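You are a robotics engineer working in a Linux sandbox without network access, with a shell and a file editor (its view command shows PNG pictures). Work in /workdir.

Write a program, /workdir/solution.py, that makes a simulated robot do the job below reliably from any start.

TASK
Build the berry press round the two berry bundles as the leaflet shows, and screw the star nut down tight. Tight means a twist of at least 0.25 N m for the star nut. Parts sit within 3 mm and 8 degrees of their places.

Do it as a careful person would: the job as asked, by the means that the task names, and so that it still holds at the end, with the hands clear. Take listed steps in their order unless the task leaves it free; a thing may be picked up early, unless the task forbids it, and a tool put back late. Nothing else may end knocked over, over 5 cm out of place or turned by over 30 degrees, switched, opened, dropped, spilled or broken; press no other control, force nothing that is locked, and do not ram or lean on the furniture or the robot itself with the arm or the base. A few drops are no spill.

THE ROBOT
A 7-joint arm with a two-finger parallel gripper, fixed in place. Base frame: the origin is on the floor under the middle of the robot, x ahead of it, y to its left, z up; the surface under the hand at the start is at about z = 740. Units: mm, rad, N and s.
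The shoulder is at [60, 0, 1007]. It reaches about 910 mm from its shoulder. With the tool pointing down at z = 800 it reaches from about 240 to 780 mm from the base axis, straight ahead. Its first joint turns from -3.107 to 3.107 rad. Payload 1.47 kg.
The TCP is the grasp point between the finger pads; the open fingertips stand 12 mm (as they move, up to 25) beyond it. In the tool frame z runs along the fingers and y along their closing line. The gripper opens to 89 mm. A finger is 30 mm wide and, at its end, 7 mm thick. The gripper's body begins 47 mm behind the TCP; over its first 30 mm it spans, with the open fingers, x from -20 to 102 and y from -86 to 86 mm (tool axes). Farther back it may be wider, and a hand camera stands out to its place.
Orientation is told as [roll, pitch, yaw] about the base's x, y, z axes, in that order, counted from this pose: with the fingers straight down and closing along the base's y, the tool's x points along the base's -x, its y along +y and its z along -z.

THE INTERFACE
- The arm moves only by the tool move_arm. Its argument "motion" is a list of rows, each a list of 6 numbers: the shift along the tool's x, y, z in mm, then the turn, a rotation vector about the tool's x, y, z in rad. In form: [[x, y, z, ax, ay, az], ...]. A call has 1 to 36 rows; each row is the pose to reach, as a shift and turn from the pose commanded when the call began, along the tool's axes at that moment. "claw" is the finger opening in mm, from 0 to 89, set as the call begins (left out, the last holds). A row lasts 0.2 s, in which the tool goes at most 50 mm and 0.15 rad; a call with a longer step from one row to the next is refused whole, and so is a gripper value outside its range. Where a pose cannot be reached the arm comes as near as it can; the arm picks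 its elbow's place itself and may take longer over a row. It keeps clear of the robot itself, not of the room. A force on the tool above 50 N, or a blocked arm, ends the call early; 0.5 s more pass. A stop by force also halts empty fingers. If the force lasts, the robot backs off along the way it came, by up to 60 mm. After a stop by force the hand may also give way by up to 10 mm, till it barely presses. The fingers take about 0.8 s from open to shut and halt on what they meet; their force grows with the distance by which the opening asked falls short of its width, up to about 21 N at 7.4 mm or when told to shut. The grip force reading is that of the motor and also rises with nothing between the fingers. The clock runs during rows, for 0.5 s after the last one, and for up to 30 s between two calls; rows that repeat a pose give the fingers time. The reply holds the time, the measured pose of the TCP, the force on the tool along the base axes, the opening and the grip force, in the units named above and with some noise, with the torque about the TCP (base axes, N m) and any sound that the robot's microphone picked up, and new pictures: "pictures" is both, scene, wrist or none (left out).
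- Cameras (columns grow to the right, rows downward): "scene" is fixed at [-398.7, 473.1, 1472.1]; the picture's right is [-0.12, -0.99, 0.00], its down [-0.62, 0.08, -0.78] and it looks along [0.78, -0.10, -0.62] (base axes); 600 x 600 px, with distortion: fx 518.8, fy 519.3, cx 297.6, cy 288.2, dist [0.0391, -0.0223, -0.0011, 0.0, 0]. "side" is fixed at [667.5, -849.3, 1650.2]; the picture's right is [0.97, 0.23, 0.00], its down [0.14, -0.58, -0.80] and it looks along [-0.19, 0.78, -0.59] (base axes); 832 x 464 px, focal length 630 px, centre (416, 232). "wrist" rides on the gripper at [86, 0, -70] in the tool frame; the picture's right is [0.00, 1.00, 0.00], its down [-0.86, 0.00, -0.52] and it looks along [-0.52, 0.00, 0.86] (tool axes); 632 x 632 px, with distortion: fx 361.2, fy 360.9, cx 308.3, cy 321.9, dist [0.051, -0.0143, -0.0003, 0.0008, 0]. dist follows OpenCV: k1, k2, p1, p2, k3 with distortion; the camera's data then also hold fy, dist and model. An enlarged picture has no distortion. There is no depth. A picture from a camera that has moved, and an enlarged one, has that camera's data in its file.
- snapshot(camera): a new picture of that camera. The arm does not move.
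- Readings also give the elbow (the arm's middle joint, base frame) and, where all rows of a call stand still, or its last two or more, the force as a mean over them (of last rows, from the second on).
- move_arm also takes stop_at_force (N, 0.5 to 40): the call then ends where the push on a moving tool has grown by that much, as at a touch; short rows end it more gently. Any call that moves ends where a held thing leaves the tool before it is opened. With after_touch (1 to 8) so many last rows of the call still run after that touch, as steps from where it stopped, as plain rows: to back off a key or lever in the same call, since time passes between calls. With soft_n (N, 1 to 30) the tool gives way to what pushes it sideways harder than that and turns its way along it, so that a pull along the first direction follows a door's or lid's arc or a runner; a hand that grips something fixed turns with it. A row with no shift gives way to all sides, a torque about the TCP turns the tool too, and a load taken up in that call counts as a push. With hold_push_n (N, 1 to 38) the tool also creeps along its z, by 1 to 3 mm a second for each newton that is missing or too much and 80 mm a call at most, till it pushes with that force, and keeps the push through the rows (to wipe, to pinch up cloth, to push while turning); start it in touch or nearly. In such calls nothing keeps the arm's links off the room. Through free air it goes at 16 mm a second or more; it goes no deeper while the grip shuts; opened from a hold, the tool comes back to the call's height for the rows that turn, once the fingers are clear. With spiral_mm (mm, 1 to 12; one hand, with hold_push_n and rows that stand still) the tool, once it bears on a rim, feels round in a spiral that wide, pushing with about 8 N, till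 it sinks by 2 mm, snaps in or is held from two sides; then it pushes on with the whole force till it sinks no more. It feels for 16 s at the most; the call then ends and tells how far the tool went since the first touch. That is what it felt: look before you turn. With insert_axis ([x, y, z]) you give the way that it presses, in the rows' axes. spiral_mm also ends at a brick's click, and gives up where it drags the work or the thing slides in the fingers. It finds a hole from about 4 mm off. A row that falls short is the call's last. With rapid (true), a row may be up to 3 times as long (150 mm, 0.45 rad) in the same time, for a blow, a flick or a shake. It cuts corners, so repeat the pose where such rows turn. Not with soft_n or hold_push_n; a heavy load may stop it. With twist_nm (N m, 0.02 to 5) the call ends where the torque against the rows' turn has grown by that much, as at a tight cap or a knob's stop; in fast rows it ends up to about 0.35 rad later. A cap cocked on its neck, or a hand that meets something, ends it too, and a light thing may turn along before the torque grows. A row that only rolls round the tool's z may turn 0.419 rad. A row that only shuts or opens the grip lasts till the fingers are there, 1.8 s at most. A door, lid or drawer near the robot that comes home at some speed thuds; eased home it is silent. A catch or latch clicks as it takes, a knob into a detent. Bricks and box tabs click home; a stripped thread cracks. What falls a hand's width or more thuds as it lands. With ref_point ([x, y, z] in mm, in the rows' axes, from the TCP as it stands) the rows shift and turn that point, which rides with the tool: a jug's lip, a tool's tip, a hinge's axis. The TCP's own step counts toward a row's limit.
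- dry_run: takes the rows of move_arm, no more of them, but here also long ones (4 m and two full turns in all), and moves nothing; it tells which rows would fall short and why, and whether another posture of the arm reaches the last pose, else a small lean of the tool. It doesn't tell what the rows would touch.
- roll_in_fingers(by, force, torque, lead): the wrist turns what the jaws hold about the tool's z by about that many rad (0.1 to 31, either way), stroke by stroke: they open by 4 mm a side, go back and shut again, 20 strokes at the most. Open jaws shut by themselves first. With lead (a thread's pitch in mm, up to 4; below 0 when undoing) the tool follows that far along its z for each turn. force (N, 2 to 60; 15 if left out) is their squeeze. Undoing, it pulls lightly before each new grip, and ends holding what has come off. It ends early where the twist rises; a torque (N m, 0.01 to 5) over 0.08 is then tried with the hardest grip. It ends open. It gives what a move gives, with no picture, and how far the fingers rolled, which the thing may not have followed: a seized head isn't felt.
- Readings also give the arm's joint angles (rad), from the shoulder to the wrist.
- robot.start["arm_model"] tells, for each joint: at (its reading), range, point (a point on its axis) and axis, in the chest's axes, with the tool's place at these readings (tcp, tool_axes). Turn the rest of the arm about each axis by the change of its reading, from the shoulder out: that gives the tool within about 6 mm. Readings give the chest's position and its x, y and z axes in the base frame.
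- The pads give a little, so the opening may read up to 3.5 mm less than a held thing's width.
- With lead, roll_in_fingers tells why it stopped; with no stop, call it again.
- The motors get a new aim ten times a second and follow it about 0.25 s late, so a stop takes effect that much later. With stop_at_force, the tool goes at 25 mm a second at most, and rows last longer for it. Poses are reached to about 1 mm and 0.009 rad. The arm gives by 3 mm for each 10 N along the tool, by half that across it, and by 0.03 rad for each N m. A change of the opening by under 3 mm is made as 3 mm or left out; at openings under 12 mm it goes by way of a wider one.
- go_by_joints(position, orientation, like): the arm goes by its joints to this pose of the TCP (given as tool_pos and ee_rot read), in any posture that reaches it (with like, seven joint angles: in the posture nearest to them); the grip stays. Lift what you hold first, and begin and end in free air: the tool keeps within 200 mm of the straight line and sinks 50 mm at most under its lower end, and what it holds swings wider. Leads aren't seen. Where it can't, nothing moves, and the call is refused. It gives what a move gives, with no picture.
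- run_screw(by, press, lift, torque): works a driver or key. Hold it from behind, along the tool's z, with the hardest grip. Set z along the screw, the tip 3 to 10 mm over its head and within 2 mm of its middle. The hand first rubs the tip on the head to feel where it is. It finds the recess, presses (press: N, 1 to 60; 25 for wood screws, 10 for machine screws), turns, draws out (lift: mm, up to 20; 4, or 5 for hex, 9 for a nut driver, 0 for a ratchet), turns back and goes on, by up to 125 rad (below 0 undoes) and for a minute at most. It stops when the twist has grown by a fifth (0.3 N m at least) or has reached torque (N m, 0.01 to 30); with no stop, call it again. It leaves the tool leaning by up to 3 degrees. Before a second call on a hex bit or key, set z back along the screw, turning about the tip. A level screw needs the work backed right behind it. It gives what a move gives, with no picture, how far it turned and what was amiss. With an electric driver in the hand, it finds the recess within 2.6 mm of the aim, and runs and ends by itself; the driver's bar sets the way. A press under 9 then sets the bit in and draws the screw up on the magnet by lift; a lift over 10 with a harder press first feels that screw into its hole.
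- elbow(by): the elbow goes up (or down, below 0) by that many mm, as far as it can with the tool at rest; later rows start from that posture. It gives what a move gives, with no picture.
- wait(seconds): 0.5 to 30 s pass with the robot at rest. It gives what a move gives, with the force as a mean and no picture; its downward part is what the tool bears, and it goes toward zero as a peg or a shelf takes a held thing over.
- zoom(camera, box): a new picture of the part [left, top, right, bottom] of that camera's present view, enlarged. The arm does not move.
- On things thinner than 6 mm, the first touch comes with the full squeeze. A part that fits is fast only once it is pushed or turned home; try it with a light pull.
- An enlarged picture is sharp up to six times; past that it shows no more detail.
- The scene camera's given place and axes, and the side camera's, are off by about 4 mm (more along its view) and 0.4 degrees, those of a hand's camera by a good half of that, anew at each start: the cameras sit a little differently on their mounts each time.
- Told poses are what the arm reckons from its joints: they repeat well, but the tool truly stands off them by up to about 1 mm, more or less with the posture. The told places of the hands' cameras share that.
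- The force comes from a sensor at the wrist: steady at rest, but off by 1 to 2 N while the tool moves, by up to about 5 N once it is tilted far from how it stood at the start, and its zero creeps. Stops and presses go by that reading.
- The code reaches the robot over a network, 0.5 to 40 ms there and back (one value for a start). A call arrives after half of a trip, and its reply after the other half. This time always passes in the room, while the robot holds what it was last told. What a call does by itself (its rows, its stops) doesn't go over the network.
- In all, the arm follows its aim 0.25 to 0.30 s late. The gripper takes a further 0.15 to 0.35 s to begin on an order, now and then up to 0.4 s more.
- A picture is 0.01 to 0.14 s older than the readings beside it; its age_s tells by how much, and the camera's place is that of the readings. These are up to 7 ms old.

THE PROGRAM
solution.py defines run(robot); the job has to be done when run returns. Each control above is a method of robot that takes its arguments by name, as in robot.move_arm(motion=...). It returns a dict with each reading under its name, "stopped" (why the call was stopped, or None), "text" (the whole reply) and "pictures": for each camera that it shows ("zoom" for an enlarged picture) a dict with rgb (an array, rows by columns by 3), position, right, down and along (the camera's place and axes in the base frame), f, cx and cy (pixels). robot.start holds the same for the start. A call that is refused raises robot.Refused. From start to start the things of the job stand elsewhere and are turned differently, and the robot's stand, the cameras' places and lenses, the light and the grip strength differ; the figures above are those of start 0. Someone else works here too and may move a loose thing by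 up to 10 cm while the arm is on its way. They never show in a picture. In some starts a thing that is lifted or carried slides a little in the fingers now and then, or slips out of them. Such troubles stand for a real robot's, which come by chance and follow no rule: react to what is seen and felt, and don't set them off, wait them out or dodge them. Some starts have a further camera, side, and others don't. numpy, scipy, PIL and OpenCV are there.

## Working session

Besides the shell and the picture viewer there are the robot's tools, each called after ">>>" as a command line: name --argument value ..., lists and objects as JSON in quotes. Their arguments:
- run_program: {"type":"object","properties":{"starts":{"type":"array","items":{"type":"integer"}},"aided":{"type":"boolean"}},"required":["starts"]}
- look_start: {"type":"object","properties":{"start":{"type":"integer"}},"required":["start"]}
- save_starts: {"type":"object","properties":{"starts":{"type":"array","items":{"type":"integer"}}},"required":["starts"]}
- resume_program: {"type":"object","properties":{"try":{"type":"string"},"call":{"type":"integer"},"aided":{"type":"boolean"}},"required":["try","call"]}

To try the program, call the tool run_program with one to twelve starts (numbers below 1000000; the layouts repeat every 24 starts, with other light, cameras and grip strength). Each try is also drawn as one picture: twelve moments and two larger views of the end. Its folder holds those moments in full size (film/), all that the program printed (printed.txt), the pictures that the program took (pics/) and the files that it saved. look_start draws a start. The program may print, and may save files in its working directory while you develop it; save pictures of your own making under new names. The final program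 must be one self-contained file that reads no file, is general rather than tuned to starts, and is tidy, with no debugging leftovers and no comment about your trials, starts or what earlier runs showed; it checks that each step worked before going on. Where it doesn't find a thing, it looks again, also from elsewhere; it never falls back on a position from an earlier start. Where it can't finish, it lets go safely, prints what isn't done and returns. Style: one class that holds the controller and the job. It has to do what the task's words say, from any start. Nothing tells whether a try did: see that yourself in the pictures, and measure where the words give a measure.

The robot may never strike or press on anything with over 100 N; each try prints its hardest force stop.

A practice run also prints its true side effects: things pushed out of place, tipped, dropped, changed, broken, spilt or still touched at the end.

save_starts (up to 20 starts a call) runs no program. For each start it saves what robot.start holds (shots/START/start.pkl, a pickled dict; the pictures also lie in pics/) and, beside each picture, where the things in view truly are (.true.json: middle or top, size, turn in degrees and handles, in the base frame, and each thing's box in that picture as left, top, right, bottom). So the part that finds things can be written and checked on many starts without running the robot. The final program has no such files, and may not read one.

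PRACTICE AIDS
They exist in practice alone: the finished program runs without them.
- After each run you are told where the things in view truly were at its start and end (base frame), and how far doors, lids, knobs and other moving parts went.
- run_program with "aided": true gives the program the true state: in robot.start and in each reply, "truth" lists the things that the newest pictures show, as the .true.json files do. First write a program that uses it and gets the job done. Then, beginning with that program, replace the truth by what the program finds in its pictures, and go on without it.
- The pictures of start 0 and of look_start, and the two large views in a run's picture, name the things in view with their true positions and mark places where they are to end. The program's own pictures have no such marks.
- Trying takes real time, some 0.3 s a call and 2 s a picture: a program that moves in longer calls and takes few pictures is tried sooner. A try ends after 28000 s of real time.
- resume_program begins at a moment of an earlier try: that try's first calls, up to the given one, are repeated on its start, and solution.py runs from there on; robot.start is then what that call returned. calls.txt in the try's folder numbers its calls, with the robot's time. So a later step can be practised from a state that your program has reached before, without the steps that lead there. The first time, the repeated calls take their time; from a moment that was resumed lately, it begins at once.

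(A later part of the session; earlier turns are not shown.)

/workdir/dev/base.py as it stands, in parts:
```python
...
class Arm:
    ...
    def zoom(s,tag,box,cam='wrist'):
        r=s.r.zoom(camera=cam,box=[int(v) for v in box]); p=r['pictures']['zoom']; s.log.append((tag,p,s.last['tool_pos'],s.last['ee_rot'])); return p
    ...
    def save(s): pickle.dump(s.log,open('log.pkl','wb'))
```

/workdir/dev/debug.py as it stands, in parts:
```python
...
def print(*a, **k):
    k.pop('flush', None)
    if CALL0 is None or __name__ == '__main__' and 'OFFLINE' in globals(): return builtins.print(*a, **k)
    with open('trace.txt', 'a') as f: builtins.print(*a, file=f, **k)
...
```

View /workdir/runs/039_start269/film.png

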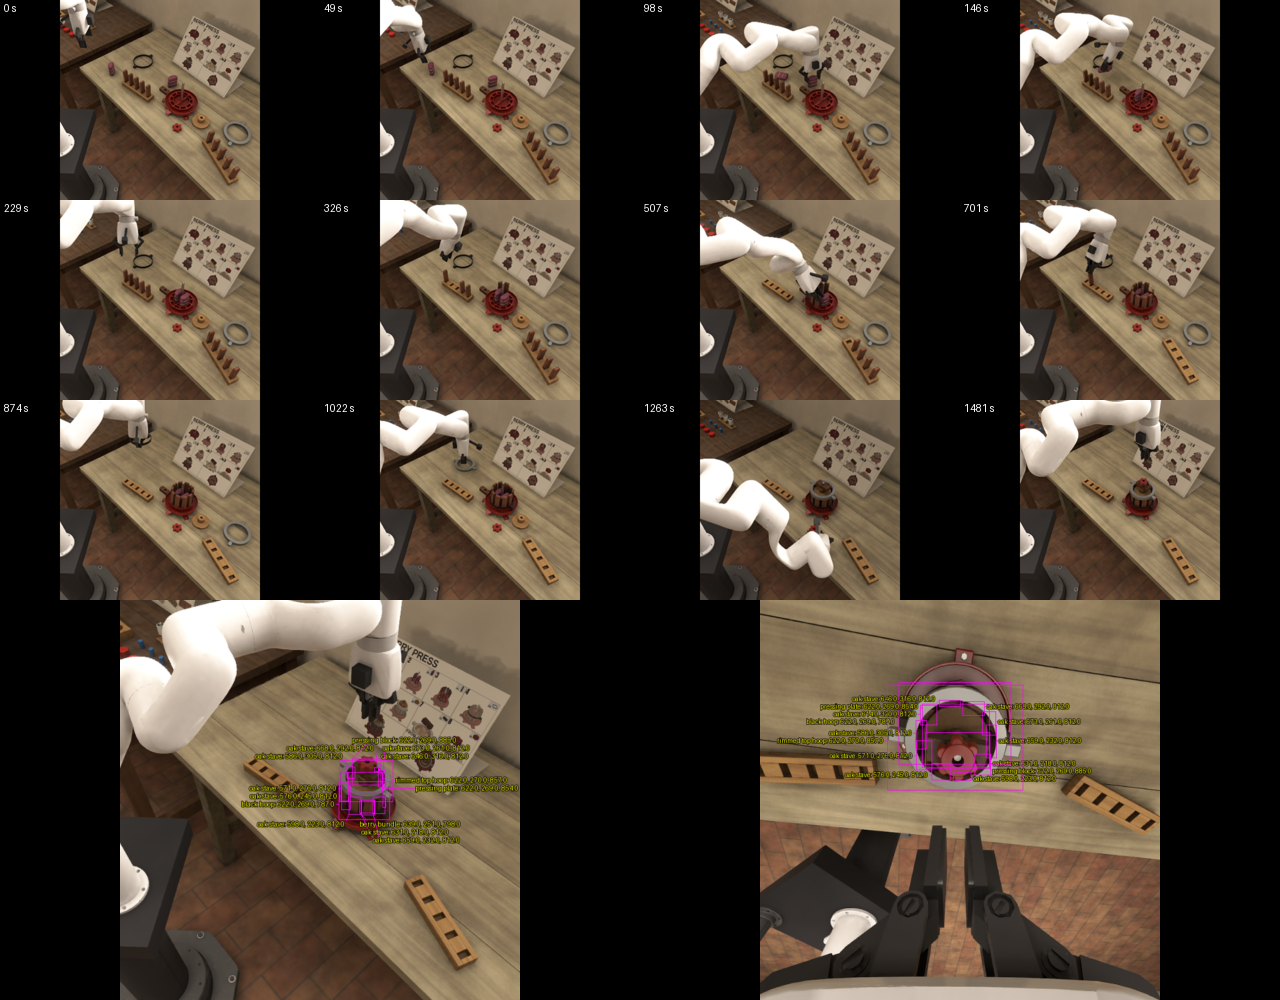

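View /tmp/f2.png

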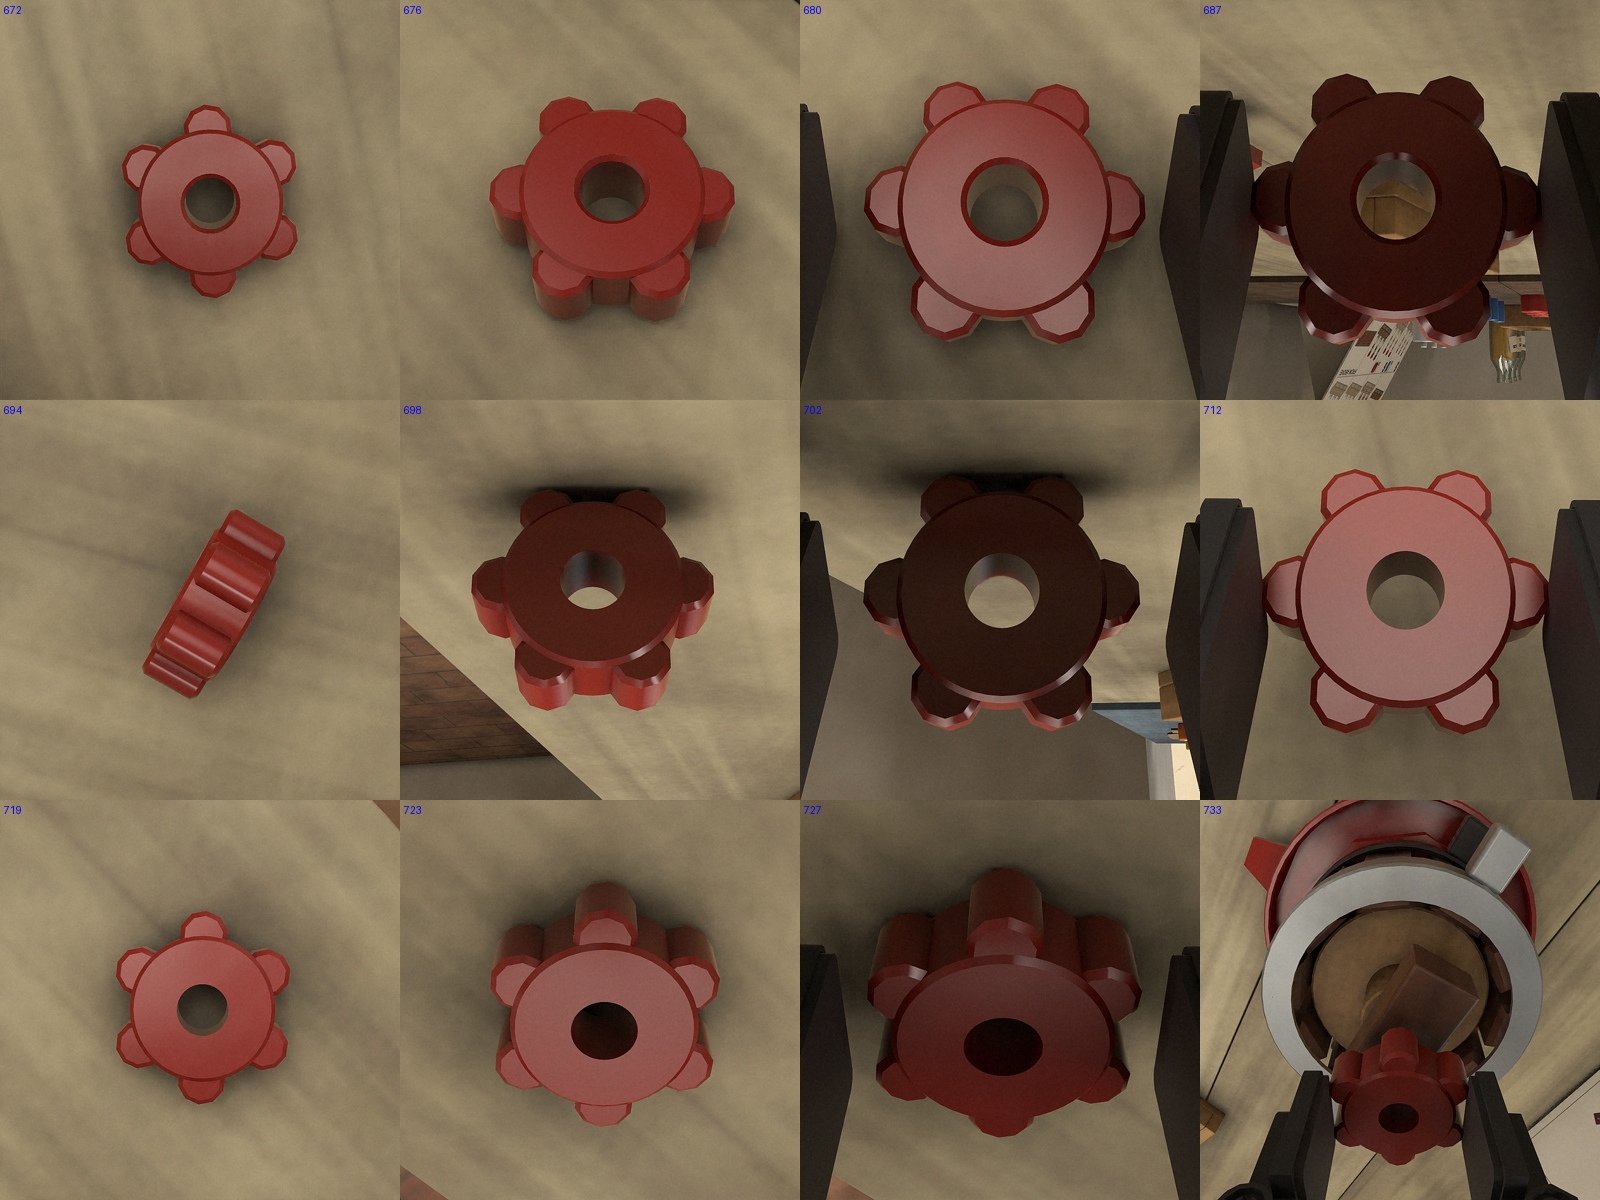

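```bash
cd /workdir; cp solution.py dev/final_039.py; rm -rf dev/src_039; cp -r src dev/src_039; cat > solution.py <<'E'
import numpy as np
def run(robot):
    print(robot.start['text'][:900])
    for k in range(3):
        r = robot.roll_in_fingers(by=4 * np.pi, lead=LEAD, torque=0.35)
        print(k, r['text'][:1100])
    robot.zoom(camera='wrist', box=[116, 200, 516, 600])
    robot.snapshot(camera='scene')
E
grep -n "THREAD_PITCH =\|SPINDLE_TOP\b.*=\|BLOCK_TOP\b.*=\|TIGHT\b.*=\|PLAY\b.*=" src/*.py | head; sed -n 1,176p src/c_job.py
```

```text
src/c_job.py:8:SPINDLE_TOP = 168.0
src/c_job.py:9:BLOCK_TOP = 156.0
src/c_job.py:10:THREAD_PITCH = 2.0
src/c_job.py:11:TIGHT = 0.25
src/c_job.py:13:PLAY = 10.0
src/c_job.py:159:        places=[at(z=SPINDLE_TOP)], looks=(10,), drops=(0.0,),


# ---------------------------------------------------------------- the parts and their places

TABLE_Z = 740.0
REACH = 910.0
FLOOR = 22.0
SPINDLE_TOP = 168.0
BLOCK_TOP = 156.0
THREAD_PITCH = 2.0
TIGHT = 0.25
LEEWAY = 2.5
PLAY = 10.0
LEVERS = np.array([700, 700, 500, 600, 300, 300, 300])
LEANS = [0, 10, -10, 16, -16, 22, -22, 30, -30, 38, -38, 46, -46, 55, -55]
CALIBRATION_VIEWS = [(np.pi, 20, 320, 0.45), (-1.6, 150, 290, 0), (-0.3, 120, 310, 0), (1.4, 150, 290, 0)]
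POINTS = {kind: surface_points(mesh, 12 if kind == 'leaflet' else 3) for kind, mesh in MESHES.items()}
RACK_SLOTS = [at(44 * k, 0, 8) for k in range(-2, 3)]
NO_FACES = np.zeros((0, 4, 3))
QUARTER = np.pi / 2
UPRIGHT, OVERTURNED = at(), rolled(np.pi)
ON_SPINDLE = ('black hoop', 'top hoop', 'plate', 'block', 'nut')


def evenly(count):
    return [at(yaw=k * 2 * np.pi / count) for k in range(count)]


def grips(anchors, width, depths, leans=LEANS, offsets=(0,), cost=0.0):
    """Tool poses in a part's frame: closing along an anchor's y, the finger tips a depth beyond it."""
    return [Record(tool=anchor @ FINGERS_DOWN @ pitched(np.radians(lean)) @ at(offset, 0, depth - finger_tip(width)),
                   width=width, cost=cost + abs(lean) / 20 + (max(depths) - depth) / 6 + abs(offset) / 8)
            for anchor, depth, lean, offset in product(anchors, depths, leans, offsets)]


def side_grips(anchors, width, side):
    """Slanting grips that stop short of a side, so that a part lying on that side can be stood up."""
    return [Record(tool=anchor @ at(sign * (side - 2.5)) @ FINGERS_DOWN @ pitched(-sign * np.radians(lean))
                   @ at(sign * 16, 0, -finger_tip(width)), width=width, cost=3 + abs(lean - 45) / 20)
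            for anchor, sign, lean in product(anchors, (1, -1), (35, 45, 55, 65))]


def bar_grips(anchors, width, thickness, depths, offsets=(0,)):
    """Grips on a bar's top end, across its width (along y) and across its thickness (along x)."""
    result = []
    for yaw, across, other in ((0, width, thickness), (np.pi / 2, thickness, width)):
        tops = [anchor @ at(yaw=yaw) for anchor in anchors]
        result += grips(tops, across, depths, offsets=offsets)
        result += side_grips([top @ at(z=-depth) for top in tops for depth in depths[::2]], across, other / 2)
    return result


def waist_grips(waist, width, thickness, cost=5):
    """Grips across a bar that lies on one of its long sides, at a point on its axis."""
    result = []
    for turn, height, across in zip(evenly(4), (thickness, width) * 2, (width, thickness) * 2):
        anchor = waist @ turn @ pitched(QUARTER) @ at(z=height / 2)
        for lean in (0, 16, 30):
            depth = min(height - 2.5 - 16 * np.sin(np.radians(lean)), 0.5 * height + 6)
            depths = [depth, 8] if depth > 12 and height < 25 else [depth]
            result += grips([anchor @ half for half in evenly(2)], across, depths, {lean, -lean}, cost=cost)
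    return result


def level_grips(bundle_pose):
    """Grips, level with the table, on a bundle that lies on its side, however it has rolled."""
    yaw = np.arctan2(bundle_pose[2, 1], bundle_pose[2, 0])
    if abs(bundle_pose[2, 2]) > 0.5 or abs(np.sin(yaw)) > 0.6:
        return []
    outline = apply(at(yaw=-yaw), POINTS['bundle'])[:, :2]
    waist, (thickness, width) = at(0, 0, 36, yaw) @ at(*(outline.min(0) + outline.max(0)) / 2), np.ptp(outline, axis=0)
    ends = [waist @ flip @ at(z=10) @ half for flip in (UPRIGHT, OVERTURNED) for half in evenly(2)]
    sides = [waist @ pitched(QUARTER) @ at(0, 0, thickness / 2, QUARTER) @ half for half in evenly(2)]
    return (side_grips(ends, width, thickness / 2) + waist_grips(waist, width, thickness)
            + grips(sides, 72, (20, 14, 8), cost=6))


def tumbled_nut_grips():
    """Grips on a nut that stands on two lobes, and slanting ones that stand it so or lay it flat."""
    rim = at(z=9) @ rolled(-QUARTER) @ at(yaw=QUARTER)
    return (side_grips([rim @ at(z=4.5) @ half for half in evenly(2)], 47.8, 9)
            + grips([rim @ at(z=21.5) @ half for half in evenly(2)], 47.8, [27], LEANS[:7], (0, 7, -7), cost=3)
            + grips([rim @ at(0, 0, 21.5, QUARTER) @ half for half in evenly(2)], 18, (18, 12), cost=3)
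            + grips([OVERTURNED], 43, (14, 11), LEANS[:9], cost=3))


def lug_grips():
    """Grips on a hoop's lugs; the more of the lug they cover, the less the hoop droops."""
    lugs = [at(80, 0, 14) @ turn for turn in evenly(2)]
    return (grips(lugs, 16, [12.3], [0]) + grips(lugs, 16, [11.3], [4, -4], cost=1.5)
            + grips(lugs, 16, [10], [8, -8], cost=3))


def wall_grips(edge, inner, depths):
    """Grips across a hoop's wall, where the inner pad bears with its two edges; each lean has its depth."""
    inner = np.sqrt(inner ** 2 - 15 ** 2)
    walls = [edge @ at(yaw=np.radians(angle)) @ at(0, (63.5 + inner) / 2) @ turn
             for angle in range(-48, 49, 16) for turn in evenly(2)]
    result = []
    for lean in {*depths, *(-lean for lean in depths)}:
        # A leaning pad meets the wall with its lower corner, which lies behind its tip.
        behind = 13 * np.sin(np.radians(lean)) * np.tan(np.radians(abs(lean)))
        result += grips([wall @ at(-behind) for wall in walls], 63.5 - inner, [depths[abs(lean)]], [lean])
    return result


def block_grips():
    """Grips on the block from above, and slanting ones from end to end that turn it off its side."""
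    slanting = [grip for side in (1, -1)
                for grip in grips([at(0, 14 * side, 22, QUARTER)], 70, [11], [45 * side], cost=2)]
    return bar_grips([at(z=22)], 28, 70, (17, 13, 9)) + slanting


# For each kind, in the leaflet's order:
#   colours  what it is found by
#   turns    the turns about its axis that leave it the same; flips: whether it is the same upside down
#   places   where it belongs, in the base's frame
#   looks    the heights above its place at which it is measured and lined up
#   drops    how far it may be left to sink by itself
#   grips    the grips that put it in; spare: those that serve only to take it to a freer spot
#   lies     the ways in which it can be put on the table
KINDS = {
    'bundle': Record(
        colours=['purple'], turns=evenly(1), flips=True,
        places=[at(yaw=side * QUARTER) @ at(23.5, 0, FLOOR) for side in (1, -1)], looks=(155, 30), drops=(0.5,),
        grips=bar_grips([at(z=72) @ turn for turn in evenly(2)], 56, 28.6, (26, 20)) + waist_grips(at(z=36), 56, 28.6),
        spare=[], lies=[UPRIGHT, pitched(QUARTER), pitched(-QUARTER)]),
    'stave': Record(
        colours=['brown'], turns=evenly(2), flips=True,
        places=[turn @ at(yaw=np.pi / 10) @ at(52, 0, FLOOR) for turn in evenly(10)],
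        looks=(110, 26), drops=(0.5, 4, 7),
        grips=bar_grips([at(z=100)], 24, 12, (22, 18, 14), (0, 3, -3)) + waist_grips(at(z=50), 24, 12),
        spare=waist_grips(at(z=75), 24, 12, 6) + waist_grips(at(z=100), 24, 12, 7),
        lies=[UPRIGHT, pitched(QUARTER), rolled(QUARTER)]),
    'black hoop': Record(
        colours=['black'], turns=evenly(2), flips=True,
        places=[at(0, 0, 40, QUARTER)], looks=(145, 90), drops=(0.5,),
        grips=lug_grips(), spare=wall_grips(at(z=14), 60.5, {0: 11, 16: 7, 30: 3.5, 42: 1}), lies=[UPRIGHT]),
    'top hoop': Record(
        colours=['grey'], turns=evenly(2), flips=False,
        places=[at(0, 0, FLOOR + 86, QUARTER)], looks=(77, 22), drops=(8.1,),
        grips=wall_grips(at(z=17), 50, {0: 10}),
        spare=(wall_grips(at(z=17), 50, {16: 10.5, 30: 7, 42: 4.5})
               + wall_grips(OVERTURNED, 60.5, {36: 2.2})),
        lies=[UPRIGHT, OVERTURNED, rolled(QUARTER) @ at(yaw=0.6), rolled(QUARTER) @ at(yaw=-0.6)]),
    'plate': Record(
        colours=['tan'], turns=evenly(12), flips=False,
        places=[at(z=FLOOR + 72)], looks=(84,), drops=(0.5,),
        grips=grips([at(z=40)], 34, (20, 15)), spare=[], lies=[UPRIGHT, OVERTURNED]),
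    'block': Record(
        colours=['brown'], turns=evenly(2), flips=True,
        places=[at(0, 0, FLOOR + 112, QUARTER)], looks=(44,), drops=(0.5,),
        grips=block_grips(),
        spare=(waist_grips(at(z=11) @ pitched(QUARTER), 28, 22)
               + grips([at(35, 0, 11) @ pitched(QUARTER)], 28, [18], cost=4)),
        lies=[UPRIGHT, rolled(QUARTER), pitched(-QUARTER)]),
    'nut': Record(
        colours=['red'], turns=evenly(6), flips=False,
        places=[at(z=SPINDLE_TOP)], looks=(10,), drops=(0.0,),
        grips=grips([at(z=18)], 43, (14, 11, 7), [0]),
        spare=(grips([at(z=18)], 43, (14, 11, 7), LEANS[1:])
               + grips([at(0, 0, 18, np.pi / 6)], 47.8, (14, 11, 7), cost=1.5) + tumbled_nut_grips()),
        lies=[UPRIGHT, OVERTURNED, rolled(QUARTER)]),
}

# Where a part that hangs or leans somewhere can be pinched from any side: (width, anchors that close along their y).
PINCHES = {
    'bundle': [(56, [at(z=36), at(z=60)]), (28.6, [at(0, 0, 60, QUARTER)])],
    'stave': [(24, [at(z=50), at(z=88)]), (12, [at(0, 0, 50, QUARTER), at(0, 0, 88, QUARTER)])],
    'black hoop': [(4.9, [at(yaw=0.4 * k) @ at(0, 61, 7) for k in range(-2, 3)]), (16, [at(76, 0, 7)])],
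    'top hoop': [(15.8, [at(yaw=0.4 * k) @ at(0, 55.6, 15) for k in range(-2, 3)]), (16, [at(76, 0, 7)])],
    'plate': [(34, [at(z=30)]), (14, [at(32, 0, 7) @ rolled(QUARTER)])],
    'block': [(70, [at(0, 0, 11, QUARTER)]), (28, [at(z=11), at(26, 0, 11)]), (22, [at(26, 0, 11) @ rolled(QUARTER)])],
    'nut': [(43, [at(z=9)]), (47.8, [at(0, 0, 9, np.pi / 6)]), (18, [at(12, 0, 9) @ rolled(QUARTER)])],
}
```

```bash
cd /workdir; sed -i 's/LEAD/2.0/' solution.py; cat solution.py
```

```text
import numpy as np
def run(robot):
    print(robot.start['text'][:900])
    for k in range(3):
        r = robot.roll_in_fingers(by=4 * np.pi, lead=2.0, torque=0.35)
        print(k, r['text'][:1100])
    robot.zoom(camera='wrist', box=[116, 200, 516, 600])
    robot.snapshot(camera='scene')
```

>>> resume_program --try "039_start269" --call 740

```text
start 269: the program ran to its end; ended at 1431 s after 5 calls; force stops 0; side effects: none; picture: runs/040_start269/film.png
truly, at the start (base frame, mm): berry bundle middle [574.0, 413.0, 776.0], turned 115.0 degrees; berry bundle middle [204.0, 505.0, 776.0], turned 178.0 degrees; oak stave middle [309.0, 413.0, 798.0], turned -39.0 degrees; oak stave middle [343.0, 385.0, 798.0], turned -39.0 degrees; oak stave middle [377.0, 357.0, 798.0], turned -39.0 degrees; oak stave middle [412.0, 330.0, 798.0], turned -39.0 degrees; oak stave middle [446.0, 302.0, 798.0], turned -39.0 degrees; oak stave middle [742.0, 33.0, 798.0], turned -65.0 degrees; oak stave middle [761.0, -7.0, 798.0], turned -65.0 degrees; oak stave middle [780.0, -46.0, 798.0], turned -65.0 degrees; oak stave middle [798.0, -86.0, 798.0], turned -65.0 degrees; oak stave middle [817.0, -126.0, 798.0], turned -65.0 degrees; black hoop middle [385.0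, 622.0, 747.0], turned -129.0 degrees; rimmed top hoop middle [885.0, 97.0, 748.0], turned 54.0 degrees; pressing plate middle [718.0, 158.0, 760.0], turned 138.0 degrees; pressing block middle [536.0, 356.0, 751.0], turned 136.0 degrees
truly, at the end (base frame, mm): berry bundle middle [606.0, 285.0, 798.0], turned 135.0 degrees; berry bundle middle [639.0, 251.0, 798.0], turned -47.0 degrees; oak stave middle [586.0, 305.0, 812.0], turned 135.0 degrees; oak stave middle [646.0, 316.0, 812.0], turned -117.0 degrees; oak stave middle [614.0, 320.0, 812.0], turned 99.0 degrees; oak stave middle [571.0, 277.0, 812.0], turned -9.0 degrees; oak stave middle [576.0, 245.0, 812.0], turned 27.0 degrees; oak stave middle [598.0, 223.0, 812.0], turned -116.0 degrees; oak stave middle [631.0, 217.0, 812.0], turned -80.0 degrees; oak stave middle [659.0, 232.0, 812.0], turned -45.0 degrees; oak stave middle [674.0, 261.0, 812.0], turned -9.0 degrees; oak stave middle [669.0, 292.0, 812.0], turned 27.0 degrees; black hoop middle [384.0, 623.0, 747.0], turned -129.0 degrees; rimmed top hoop middle [622.0, 269.0, 857.0], turned 138.0 degrees; pressing plate middle [623.0, 269.0, 854.0], turned 150.0 degrees; pressing block middle [623.0, 269.0, 885.0], turned 135.0 degrees
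time: 1424.4
tool_pos: [621.8, 269.5, 949.1]
ee_rot: [-0.009, -0.011, 0.923]
ft_force: [-2.0, 0.3, 0.7]
mean force: [-1.9, 0.38, 0.55]
moment: [-0.05, -0.31, 0.01]
opening: 0.0
grasp_force: 22.5
joint angles: [0.929, 0.635, -0.696, 1.353, 0.407, 1.285, 2.44]
elbow: [210.9, 145.1, 1219.0]
chest position: [0.0, 0.1, 1007.1]
chest axes: [[1.0, 0.0, 0.0], [0.0, 1.0, 0.0], [0.0, 0.0, 1.0]]
fingers rolled: 0.0
strokes: 0
stopped: the jaws are shut, and hold nothing
0 time: 1426.5
tool_pos: [621.8, 269.5, 949.1]
ee_rot: [-0.009, -0.011, 0.923]
ft_force: [-1.9, 0.4, 0.6]
mean force: [-1.93, 0.39, 0.58]
moment: [-0.07, -0.29, 0.01]
opening: 0.0
grasp_force: 22.5
joint angles: [0.929, 0.635, -0.696, 1.353, 0.407, 1.285, 2.44]
elbow: [210.9, 145.1, 1219.0]
chest position: [0.0, 0.1, 1007.1]
chest axes: [[1.0, 0.0, 0.0], [0.0, 1.0, 0.0], [0.0, 0.0, 1.0]]
fingers rolled: 0.0
strokes: 0
stopped: the jaws are shut, and hold nothing
1 time: 1428.6
tool_pos: [621.8, 269.5, 949.1]
ee_rot: [-0.009, -0.011, 0.923]
ft_force: [-1.9, 0.4, 0.7]
mean force: [-1.95, 0.38, 0.57]
moment: [-0.06, -0.28, 0.0]
opening: 0.0
grasp_force: 22.4
joint angles: [0.929, 0.635, -0.696, 1.353, 0.407, 1.285, 2.44]
elbow: [210.9, 145.1, 1219.0]
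chest position: [0.0, 0.1, 1007.1]
chest axes: [[1.0, 0.0, 0.0], [0.0, 1.0, 0.0], [0.0, 0.0, 1.0]]
fingers rolled: 0.0
strokes: 0
stopped: the jaws are shut, and hold nothing
2 time: 1430.7
tool_pos: [621.8, 269.5, 949.1]
ee_rot: [-0.009, -0.011, 0.923]
ft_force: [-1.9, 0.4, 0.6]
mean force: [-1.98, 0.35, 0.56]
moment: [-0.07, -0.29, 0.0]
opening: 0.0
grasp_force: 23.0
joint angles: [0.929, 0.635, -0.696, 1.353, 0.407, 1.285, 2.44]
elbow: [210.9, 145.1, 1219.0]
chest position: [0.0, 0.1, 1007.1]
chest axes: [[1.0, 0.0, 0.0], [0.0, 1.0, 0.0], [0.0, 0.0, 1.0]]
fingers rolled: 0.0
strokes: 0
stopped: the jaws are shut, and hold nothing
```

```bash
cd /workdir; cp dev/final_039.py solution.py; python - <<'E'
from PIL import Image
a=Image.open('runs/039_start269/film.png').convert('RGB')
b=Image.open('runs/039_start268/film.png').convert('RGB')
m=Image.new('RGB',(1600,1400))
m.paste(a.crop((880,660,1040,820)).resize((800,800),Image.LANCZOS),(0,0))
m.paste(b.crop((860,660,1060,860)).resize((800,800),Image.LANCZOS),(800,0))
f=Image.open('runs/039_start269/film/11_1481s.png').convert('RGB')
m.paste(f.crop((315,110,415,210)).resize((600,600),Image.LANCZOS),(0,800))
import glob
f=Image.open(sorted(glob.glob('runs/039_start268/film/11_*'))[0]).convert('RGB')
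m.paste(f.crop((120,0,520,400)).resize((600,600),Image.LANCZOS),(800,800))
m.save('/tmp/f1.png')
E
ls runs/039_start269/pics | tail -4; cat runs/039_start269/pics/$(ls runs/039_start269/pics | grep zoom.json | sort -n | tail -1); grep -n "def finger_tip" -A6 src/*.py; grep -n "def hand_boxes" -A25 src/*.py; sed -n 245,362p src/c_job.py; sed -n 763,783p src/c_job.py; sed -n 640,650p src/c_job.py
```

```text
791_zoom.json
791_zoom.png
797_zoom.json
797_zoom.png
{"position": [539.3, 291.4, 1017.9], "right": [0.2566, 0.9665, -0.0032], "down": [0.8238, -0.217, 0.5236], "along": [0.5054, -0.137, -0.8519], "f": 618.0, "cx": 312.6, "cy": 365.3, "age_s": 0.022}src/a_geo.py:194:def finger_tip(opening):
src/a_geo.py-195-    """How far the finger tips stand beyond the TCP."""
src/a_geo.py-196-    return np.sqrt(55 ** 2 - (opening / 2 - 9) ** 2) - 29.9
src/a_geo.py-197-
src/a_geo.py-198-
src/a_geo.py-199-def hand_boxes(opening):
src/a_geo.py-200-    """The hand as boxes (x0, x1, y0, y1, z0, z1) in the tool frame; the two finger pads come first."""
src/a_geo.py:199:def hand_boxes(opening):
src/a_geo.py-200-    """The hand as boxes (x0, x1, y0, y1, z0, z1) in the tool frame; the two finger pads come first."""
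src/a_geo.py-201-    half, tip = opening / 2, finger_tip(opening)
src/a_geo.py-202-    finger = [(16, 0, 7, 40, 0), (9, 7, 13, 46, 8), (14, -4, 10, 62, 40), (7, 13, 20, 70, 40), (7, 20, 27, 75, 46),
src/a_geo.py-203-              (7, 27, 37, 85, 53), (7, 37, 47, 95, 58)]
src/a_geo.py-204-    boxes = [(-x, x, *sorted((side * (half + y0), side * (half + y1))), tip - back, tip - front)
src/a_geo.py-205-             for x, y0, y1, back, front in finger for side in (1, -1)]
src/a_geo.py-206-    body = [(-20, 28, -51, 51, -80, -47), (-39, 37, -51, 51, -150, -80), (-56, -32, -17, 17, -119, -82),
src/a_geo.py-207-            (76, 108, -14, 14, -100, -64), (35, 80, -14, 14, -128, -92), (-48, 48, -48, 48, -300, -150)]
src/a_geo.py-208-    return np.array(boxes + body)
    """The controller of arm, hand and camera, and the job."""

    def __init__(self, robot):
        self.robot = robot
        self.note(robot.start)
        model = robot.start['arm_model']
        chest = np.array(robot.start['chest position'], float)
        self.joint_zero, self.joint_range = np.array(model['at']), np.array(model['range'])
        self.joint_points, self.joint_axes = model['point'] + chest, unit(np.array(model['axis'], float))
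        self.model_tool = at(*(model['tcp'] + chest))
        self.model_tool[:3, :3] = Rotation.from_matrix(np.array(model['tool_axes']).T).as_matrix()
        self.shoulder = self.joint_points[0]
        self.mount = np.eye(4)
        self.table_tint = np.zeros(3, np.float32)
        self.table_outline = None
        self.lens = self.view_of(robot.start['pictures']['wrist'])
        self.camera_in_tool = inv(self.tool) @ self.lens.camera
        self.things = []
        self.base = None
        self.held = None
        self.in_hand = np.eye(4)
        self.grip_width = 0.0

    # ------------------------------------------------------------ arm

    def note(self, reply):
        self.reading = reply
        self.opening = float(reply['opening'])
        self.tool = at(*reply['tool_pos'])
        self.tool[:3, :3] = Rotation.from_euler('xyz', reply['ee_rot']).as_matrix() @ FINGERS_DOWN[:3, :3]
        return not reply['stopped']

    def forward(self, joints):
        """The tool's pose at these joint angles, with the joints' axes and points."""
        pose, axes, points = np.eye(4), [], []
        turns = Rotation.from_rotvec(self.joint_axes * (joints - self.joint_zero)[:, None]).as_matrix()
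        for turn, axis, point in zip(turns, self.joint_axes, self.joint_points):
            axes.append(pose[:3, :3] @ axis)
            points.append(pose[:3, :3] @ point + pose[:3, 3])
            pose[:3, 3] += pose[:3, :3] @ (point - turn @ point)
            pose[:3, :3] = pose[:3, :3] @ turn
        return pose @ self.model_tool, np.array(axes), np.array(points)

    def posture(self, tool):
        """Joint angles for a tool pose with the elbow up and every joint short of its stops, or None."""
        wrist = apply(tool, [0, 0, -247]) - self.shoulder
        if norm(wrist) > 725:
            return None
        bearing, yaw = np.arctan2(wrist[1], wrist[0]), np.arctan2(-tool[0, 1], tool[1, 1])
        joints = np.array([bearing, 0.3, 0, 1.6, 0, 1.3, wrapped(bearing - yaw + np.pi)])
        free = [0, 1, 3, 4, 5, 6]
        for _ in range(30):
            pose, axes, points = self.forward(joints)
            error = np.r_[(tool - pose)[:3, 3], 300 * Rotation.from_matrix(tool[:3, :3] @ pose[:3, :3].T).as_rotvec()]
            if np.abs(error).max() < 0.3:
                joints[6] = wrapped(joints[6])
                inside = (joints > self.joint_range[:, 0] + 0.12) & (joints < self.joint_range[:, 1] - 0.12)
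                return joints if inside.all() and joints[3] < 2.72 and abs(joints[4]) < 1.9 else None
            jacobian = np.vstack([np.cross(axes, pose[:3, 3] - points).T, 300 * axes.T])[:, free]
            change = np.linalg.solve(jacobian.T @ jacobian + 100 * np.eye(6), jacobian.T @ error)
            joints[free] += change * min(1, 0.4 / np.abs(change).max())
        return None

    def reach(self, *tools):
        """The joint angles at the first of these poses, if the arm can go through them all in one posture."""
        postures = []
        for tool in tools:
            postures.append(self.posture(tool))
            if postures[-1] is None or np.abs(postures[-1] - postures[0]).max() > 1.2:
                return None
        return postures[0]

    def move(self, goal, step=20.0, rest=0, **options):
        """Moves the tool straight to a pose, by a step a row; False if something stopped it."""
        while True:
            way = untwist(inv(self.tool) @ goal)
            count = int(max(norm(way[:3]) / step, norm(way[3:]) / 0.1)) + 1
            rows = [(way * k / count).tolist() for k in range(1, min(count, 36 - rest) + 1)]
            free = self.note(self.robot.move_arm(motion=rows + rows[-1:] * rest, **options))
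            left = norm((goal - self.tool)[:3, 3])
            if not free or len(rows) == count or left > norm(way[:3]) - step:
                return free

    def set_fingers(self, opening):
        opening = float(min(opening, 89))
        for _ in range(2):
            if abs(opening - self.opening) < 2.5:
                return
            self.note(self.robot.move_arm(motion=[[0.0] * 6], claw=opening))
            if opening == 0:
                return

    def glide(self, joints):
        """Leads the tool, row by row, along the way that it takes when the joints turn evenly to these angles."""
        start = np.array(self.reading['joint angles'])
        count = int(np.abs(joints - start) @ LEVERS / 30) + 1
        shares = (1 - np.cos(np.linspace(0, np.pi, int(1.6 * count) + 3)[1:])) / 2
        poses = [self.forward(start + (joints - start) * share)[0] for share in shares]
        for first in range(0, len(poses), 24):
            leg = poses[first:first + 24]
            rows = [untwist(inv(self.tool) @ pose).tolist() for pose in leg]
            if not self.note(self.robot.move_arm(motion=rows)) or norm((leg[-1] - self.tool)[:3, 3]) > 12:
                return False
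        return True

    def swing(self, joints):
        """Turns the joints evenly to these angles; a hoop, which is held far from its middle, is carried gently."""
        start = np.array(self.reading['joint angles'])
        path = np.array([self.forward(start + (joints - start) * share)[0][:3, 3] for share in np.linspace(0, 1, 9)])
        line = np.linspace(path[0], path[-1], 9)
        gently = self.held and 'hoop' in self.held.kind
        if gently or norm(path - line, axis=1).max() > 170 or path[:, 2].min() < line[:, 2].min() - 35:
            return self.glide(joints)
        goal = self.forward(joints)[0]
        angles = Rotation.from_matrix((goal @ FINGERS_DOWN)[:3, :3]).as_euler('xyz')
        try:
            return self.note(self.robot.go_by_joints(position=goal[:3, 3].tolist(), orientation=angles.tolist(),
                                                     like=joints.tolist()))
    def measure_held(self, points=np.zeros((0, 3))):
        """Measures how the part sits in the fingers, where it may have slid or swung; gives the view."""
        part = self.held
        mesh, pose = MESHES[part.kind], self.tool @ self.in_hand
        part.pose = pose
        view = self.look(np.concatenate([points_of(part), points]), 25)
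        pads, blockers = self.tool @ at(z=finger_tip(self.opening) - 10), self.near(part)
        spread = [2, 1, 2, 0.05 if 'hoop' in part.kind else 0.02, 0.06, 0.02]
        match = fit([view], mesh, pose, spread, blockers, pads)
        for angle in (0, -0.15, 0.15, -0.35, 0.35, -0.7, 0.7, -1.1, 1.1):
            if match.quality > (0.9 if abs(angle) < 0.2 else 0.7):
                break
            swung = [pads @ pitched(angle + more) @ inv(pads) @ pose for more in np.r_[0, np.linspace(-0.2, 0.2, 16)]]
            guess = align(view, mesh, swung, blockers, lattice(pads[:3, :3], 9, 0, 12, step=1.5))
            slid = fit([view], mesh, guess, spread, blockers, pads)
            match = slid if slid.quality > match.quality + 0.07 else match
        self.trace('held', part, view, match.pose, quality=match.quality, slid=untwist(inv(pads) @ match.pose @ inv(pose) @ pads))
        part.pose = match.pose
        self.in_hand = inv(self.tool) @ part.pose
        return view

    def best_fit(self, part, views, guesses, spread, **options):
        """The best match from these guesses; one that sinks into the table loses, and in a tie upright wins."""
        def merit(match):
            sunk = apply(match.pose, POINTS[part.kind])[:, 2].min() < TABLE_Z - 6
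            return match.quality - sunk + 0.005 * match.pose[2, 2]

        blockers = self.near(part, guesses[0][:3, 3])
        matches = [fit(views, MESHES[part.kind], guess, spread, blockers, at(*middle(part.kind, guess)), **options)
                   for guess in guesses]
        return max(matches, key=merit)
```

View /tmp/f1.png

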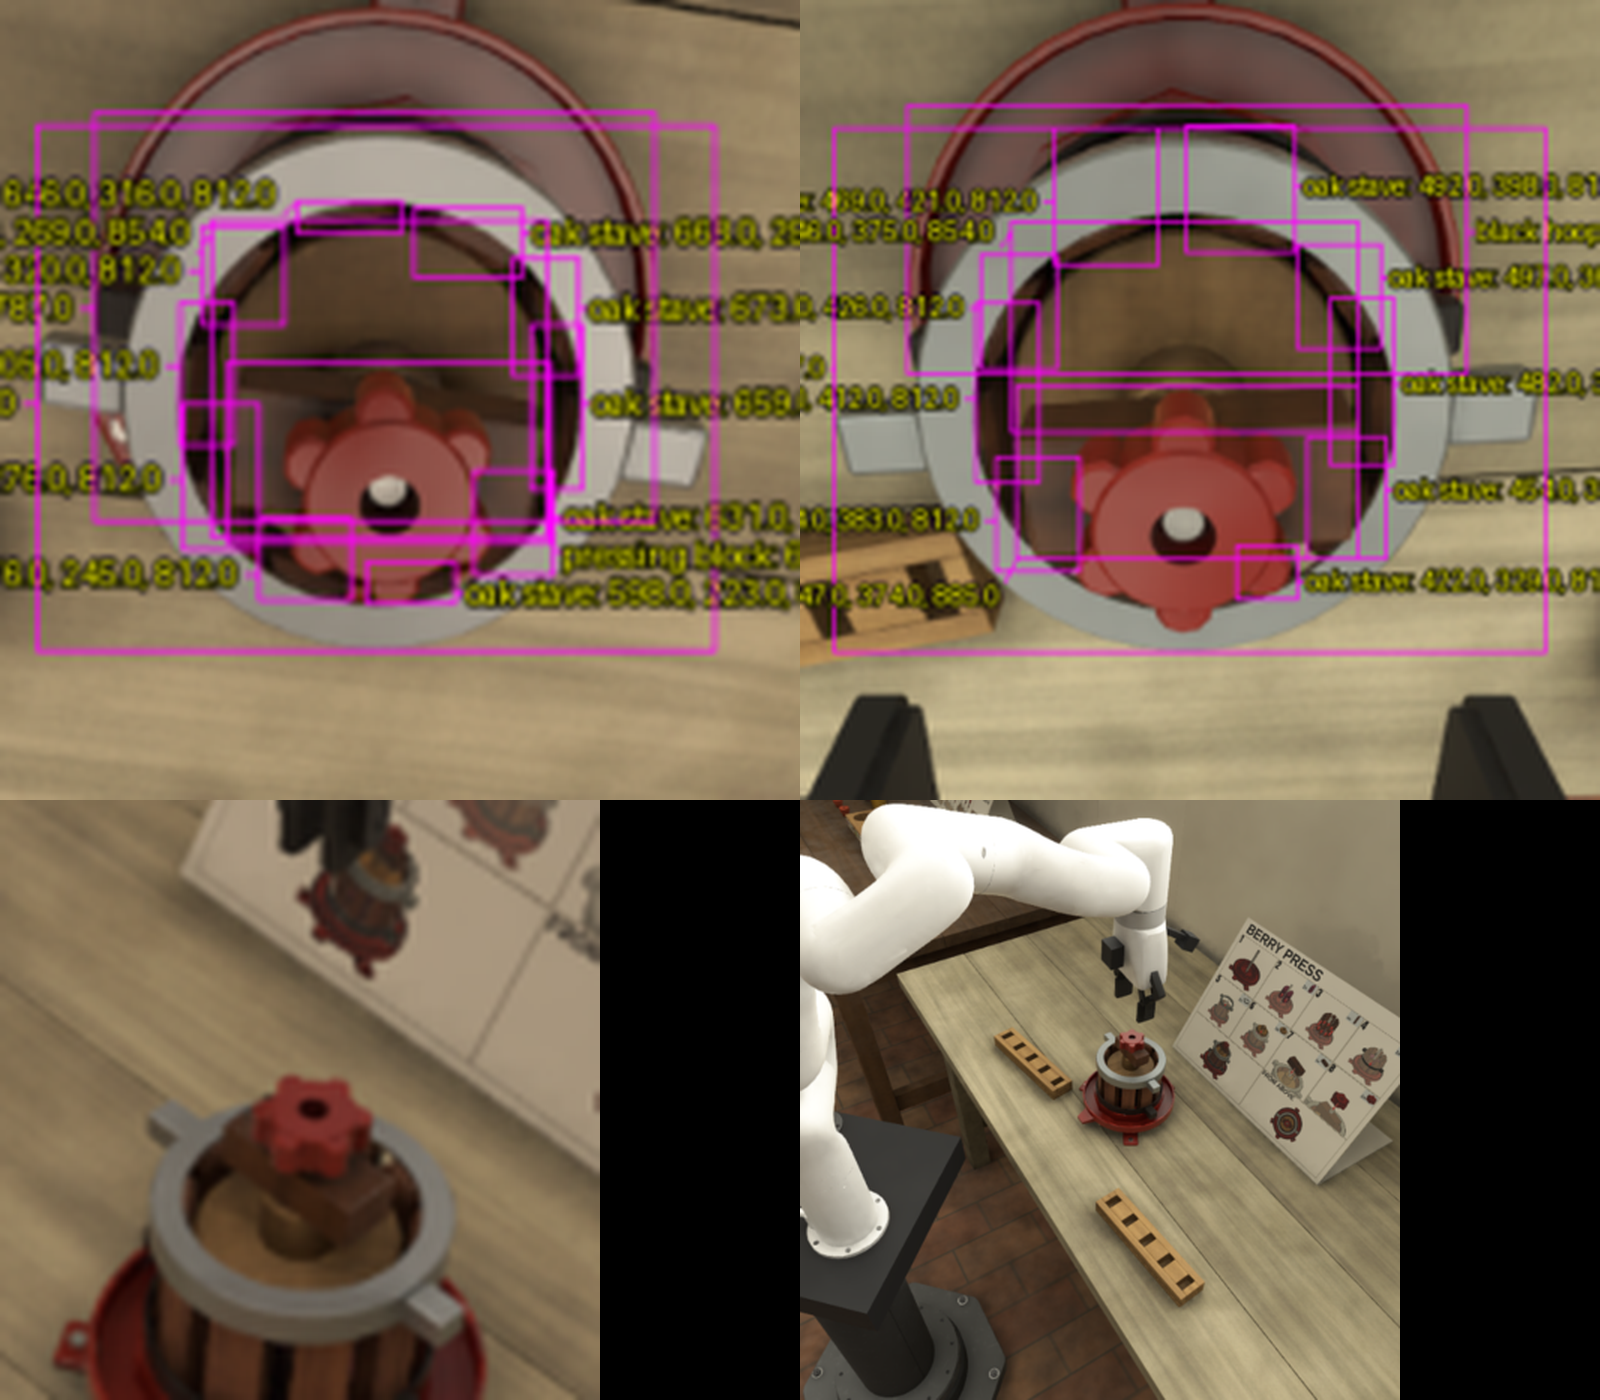

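```bash
cd /workdir; ls runs/040_start269 runs/040_start269/pics | head -30; tail -22 runs/040_start269/calls.txt | awk '{printf "%s:%s:%s  ", $1,$2,$4} END{print ""}'
```

```text
runs/040_start269:
calls.txt
film
film.png
pics
printed.txt
solution.py

runs/040_start269/pics:
805_zoom.json
805_zoom.png
806_scene.json
806_scene.png
724:1393.2:move_arm  725:1395.8:move_arm  726:1396.8:wait  727:1396.8:zoom  728:1398.6:move_arm  729:1400.5:move_arm  730:1402.2:go_by_joints  731:1404.1:go_by_joints  732:1405.1:wait  733:1405.2:zoom  734:1406.7:move_arm  735:1408.3:move_arm  736:1410.0:move_arm  737:1417.4:move_arm  738:1420.6:move_arm  739:1422.4:move_arm  740:1424.4:roll_in_fingers  741:1426.5:roll_in_fingers  742:1428.6:roll_in_fingers  743:1430.7:roll_in_fingers  744:1430.7:zoom  745:1430.8:snapshot  
```

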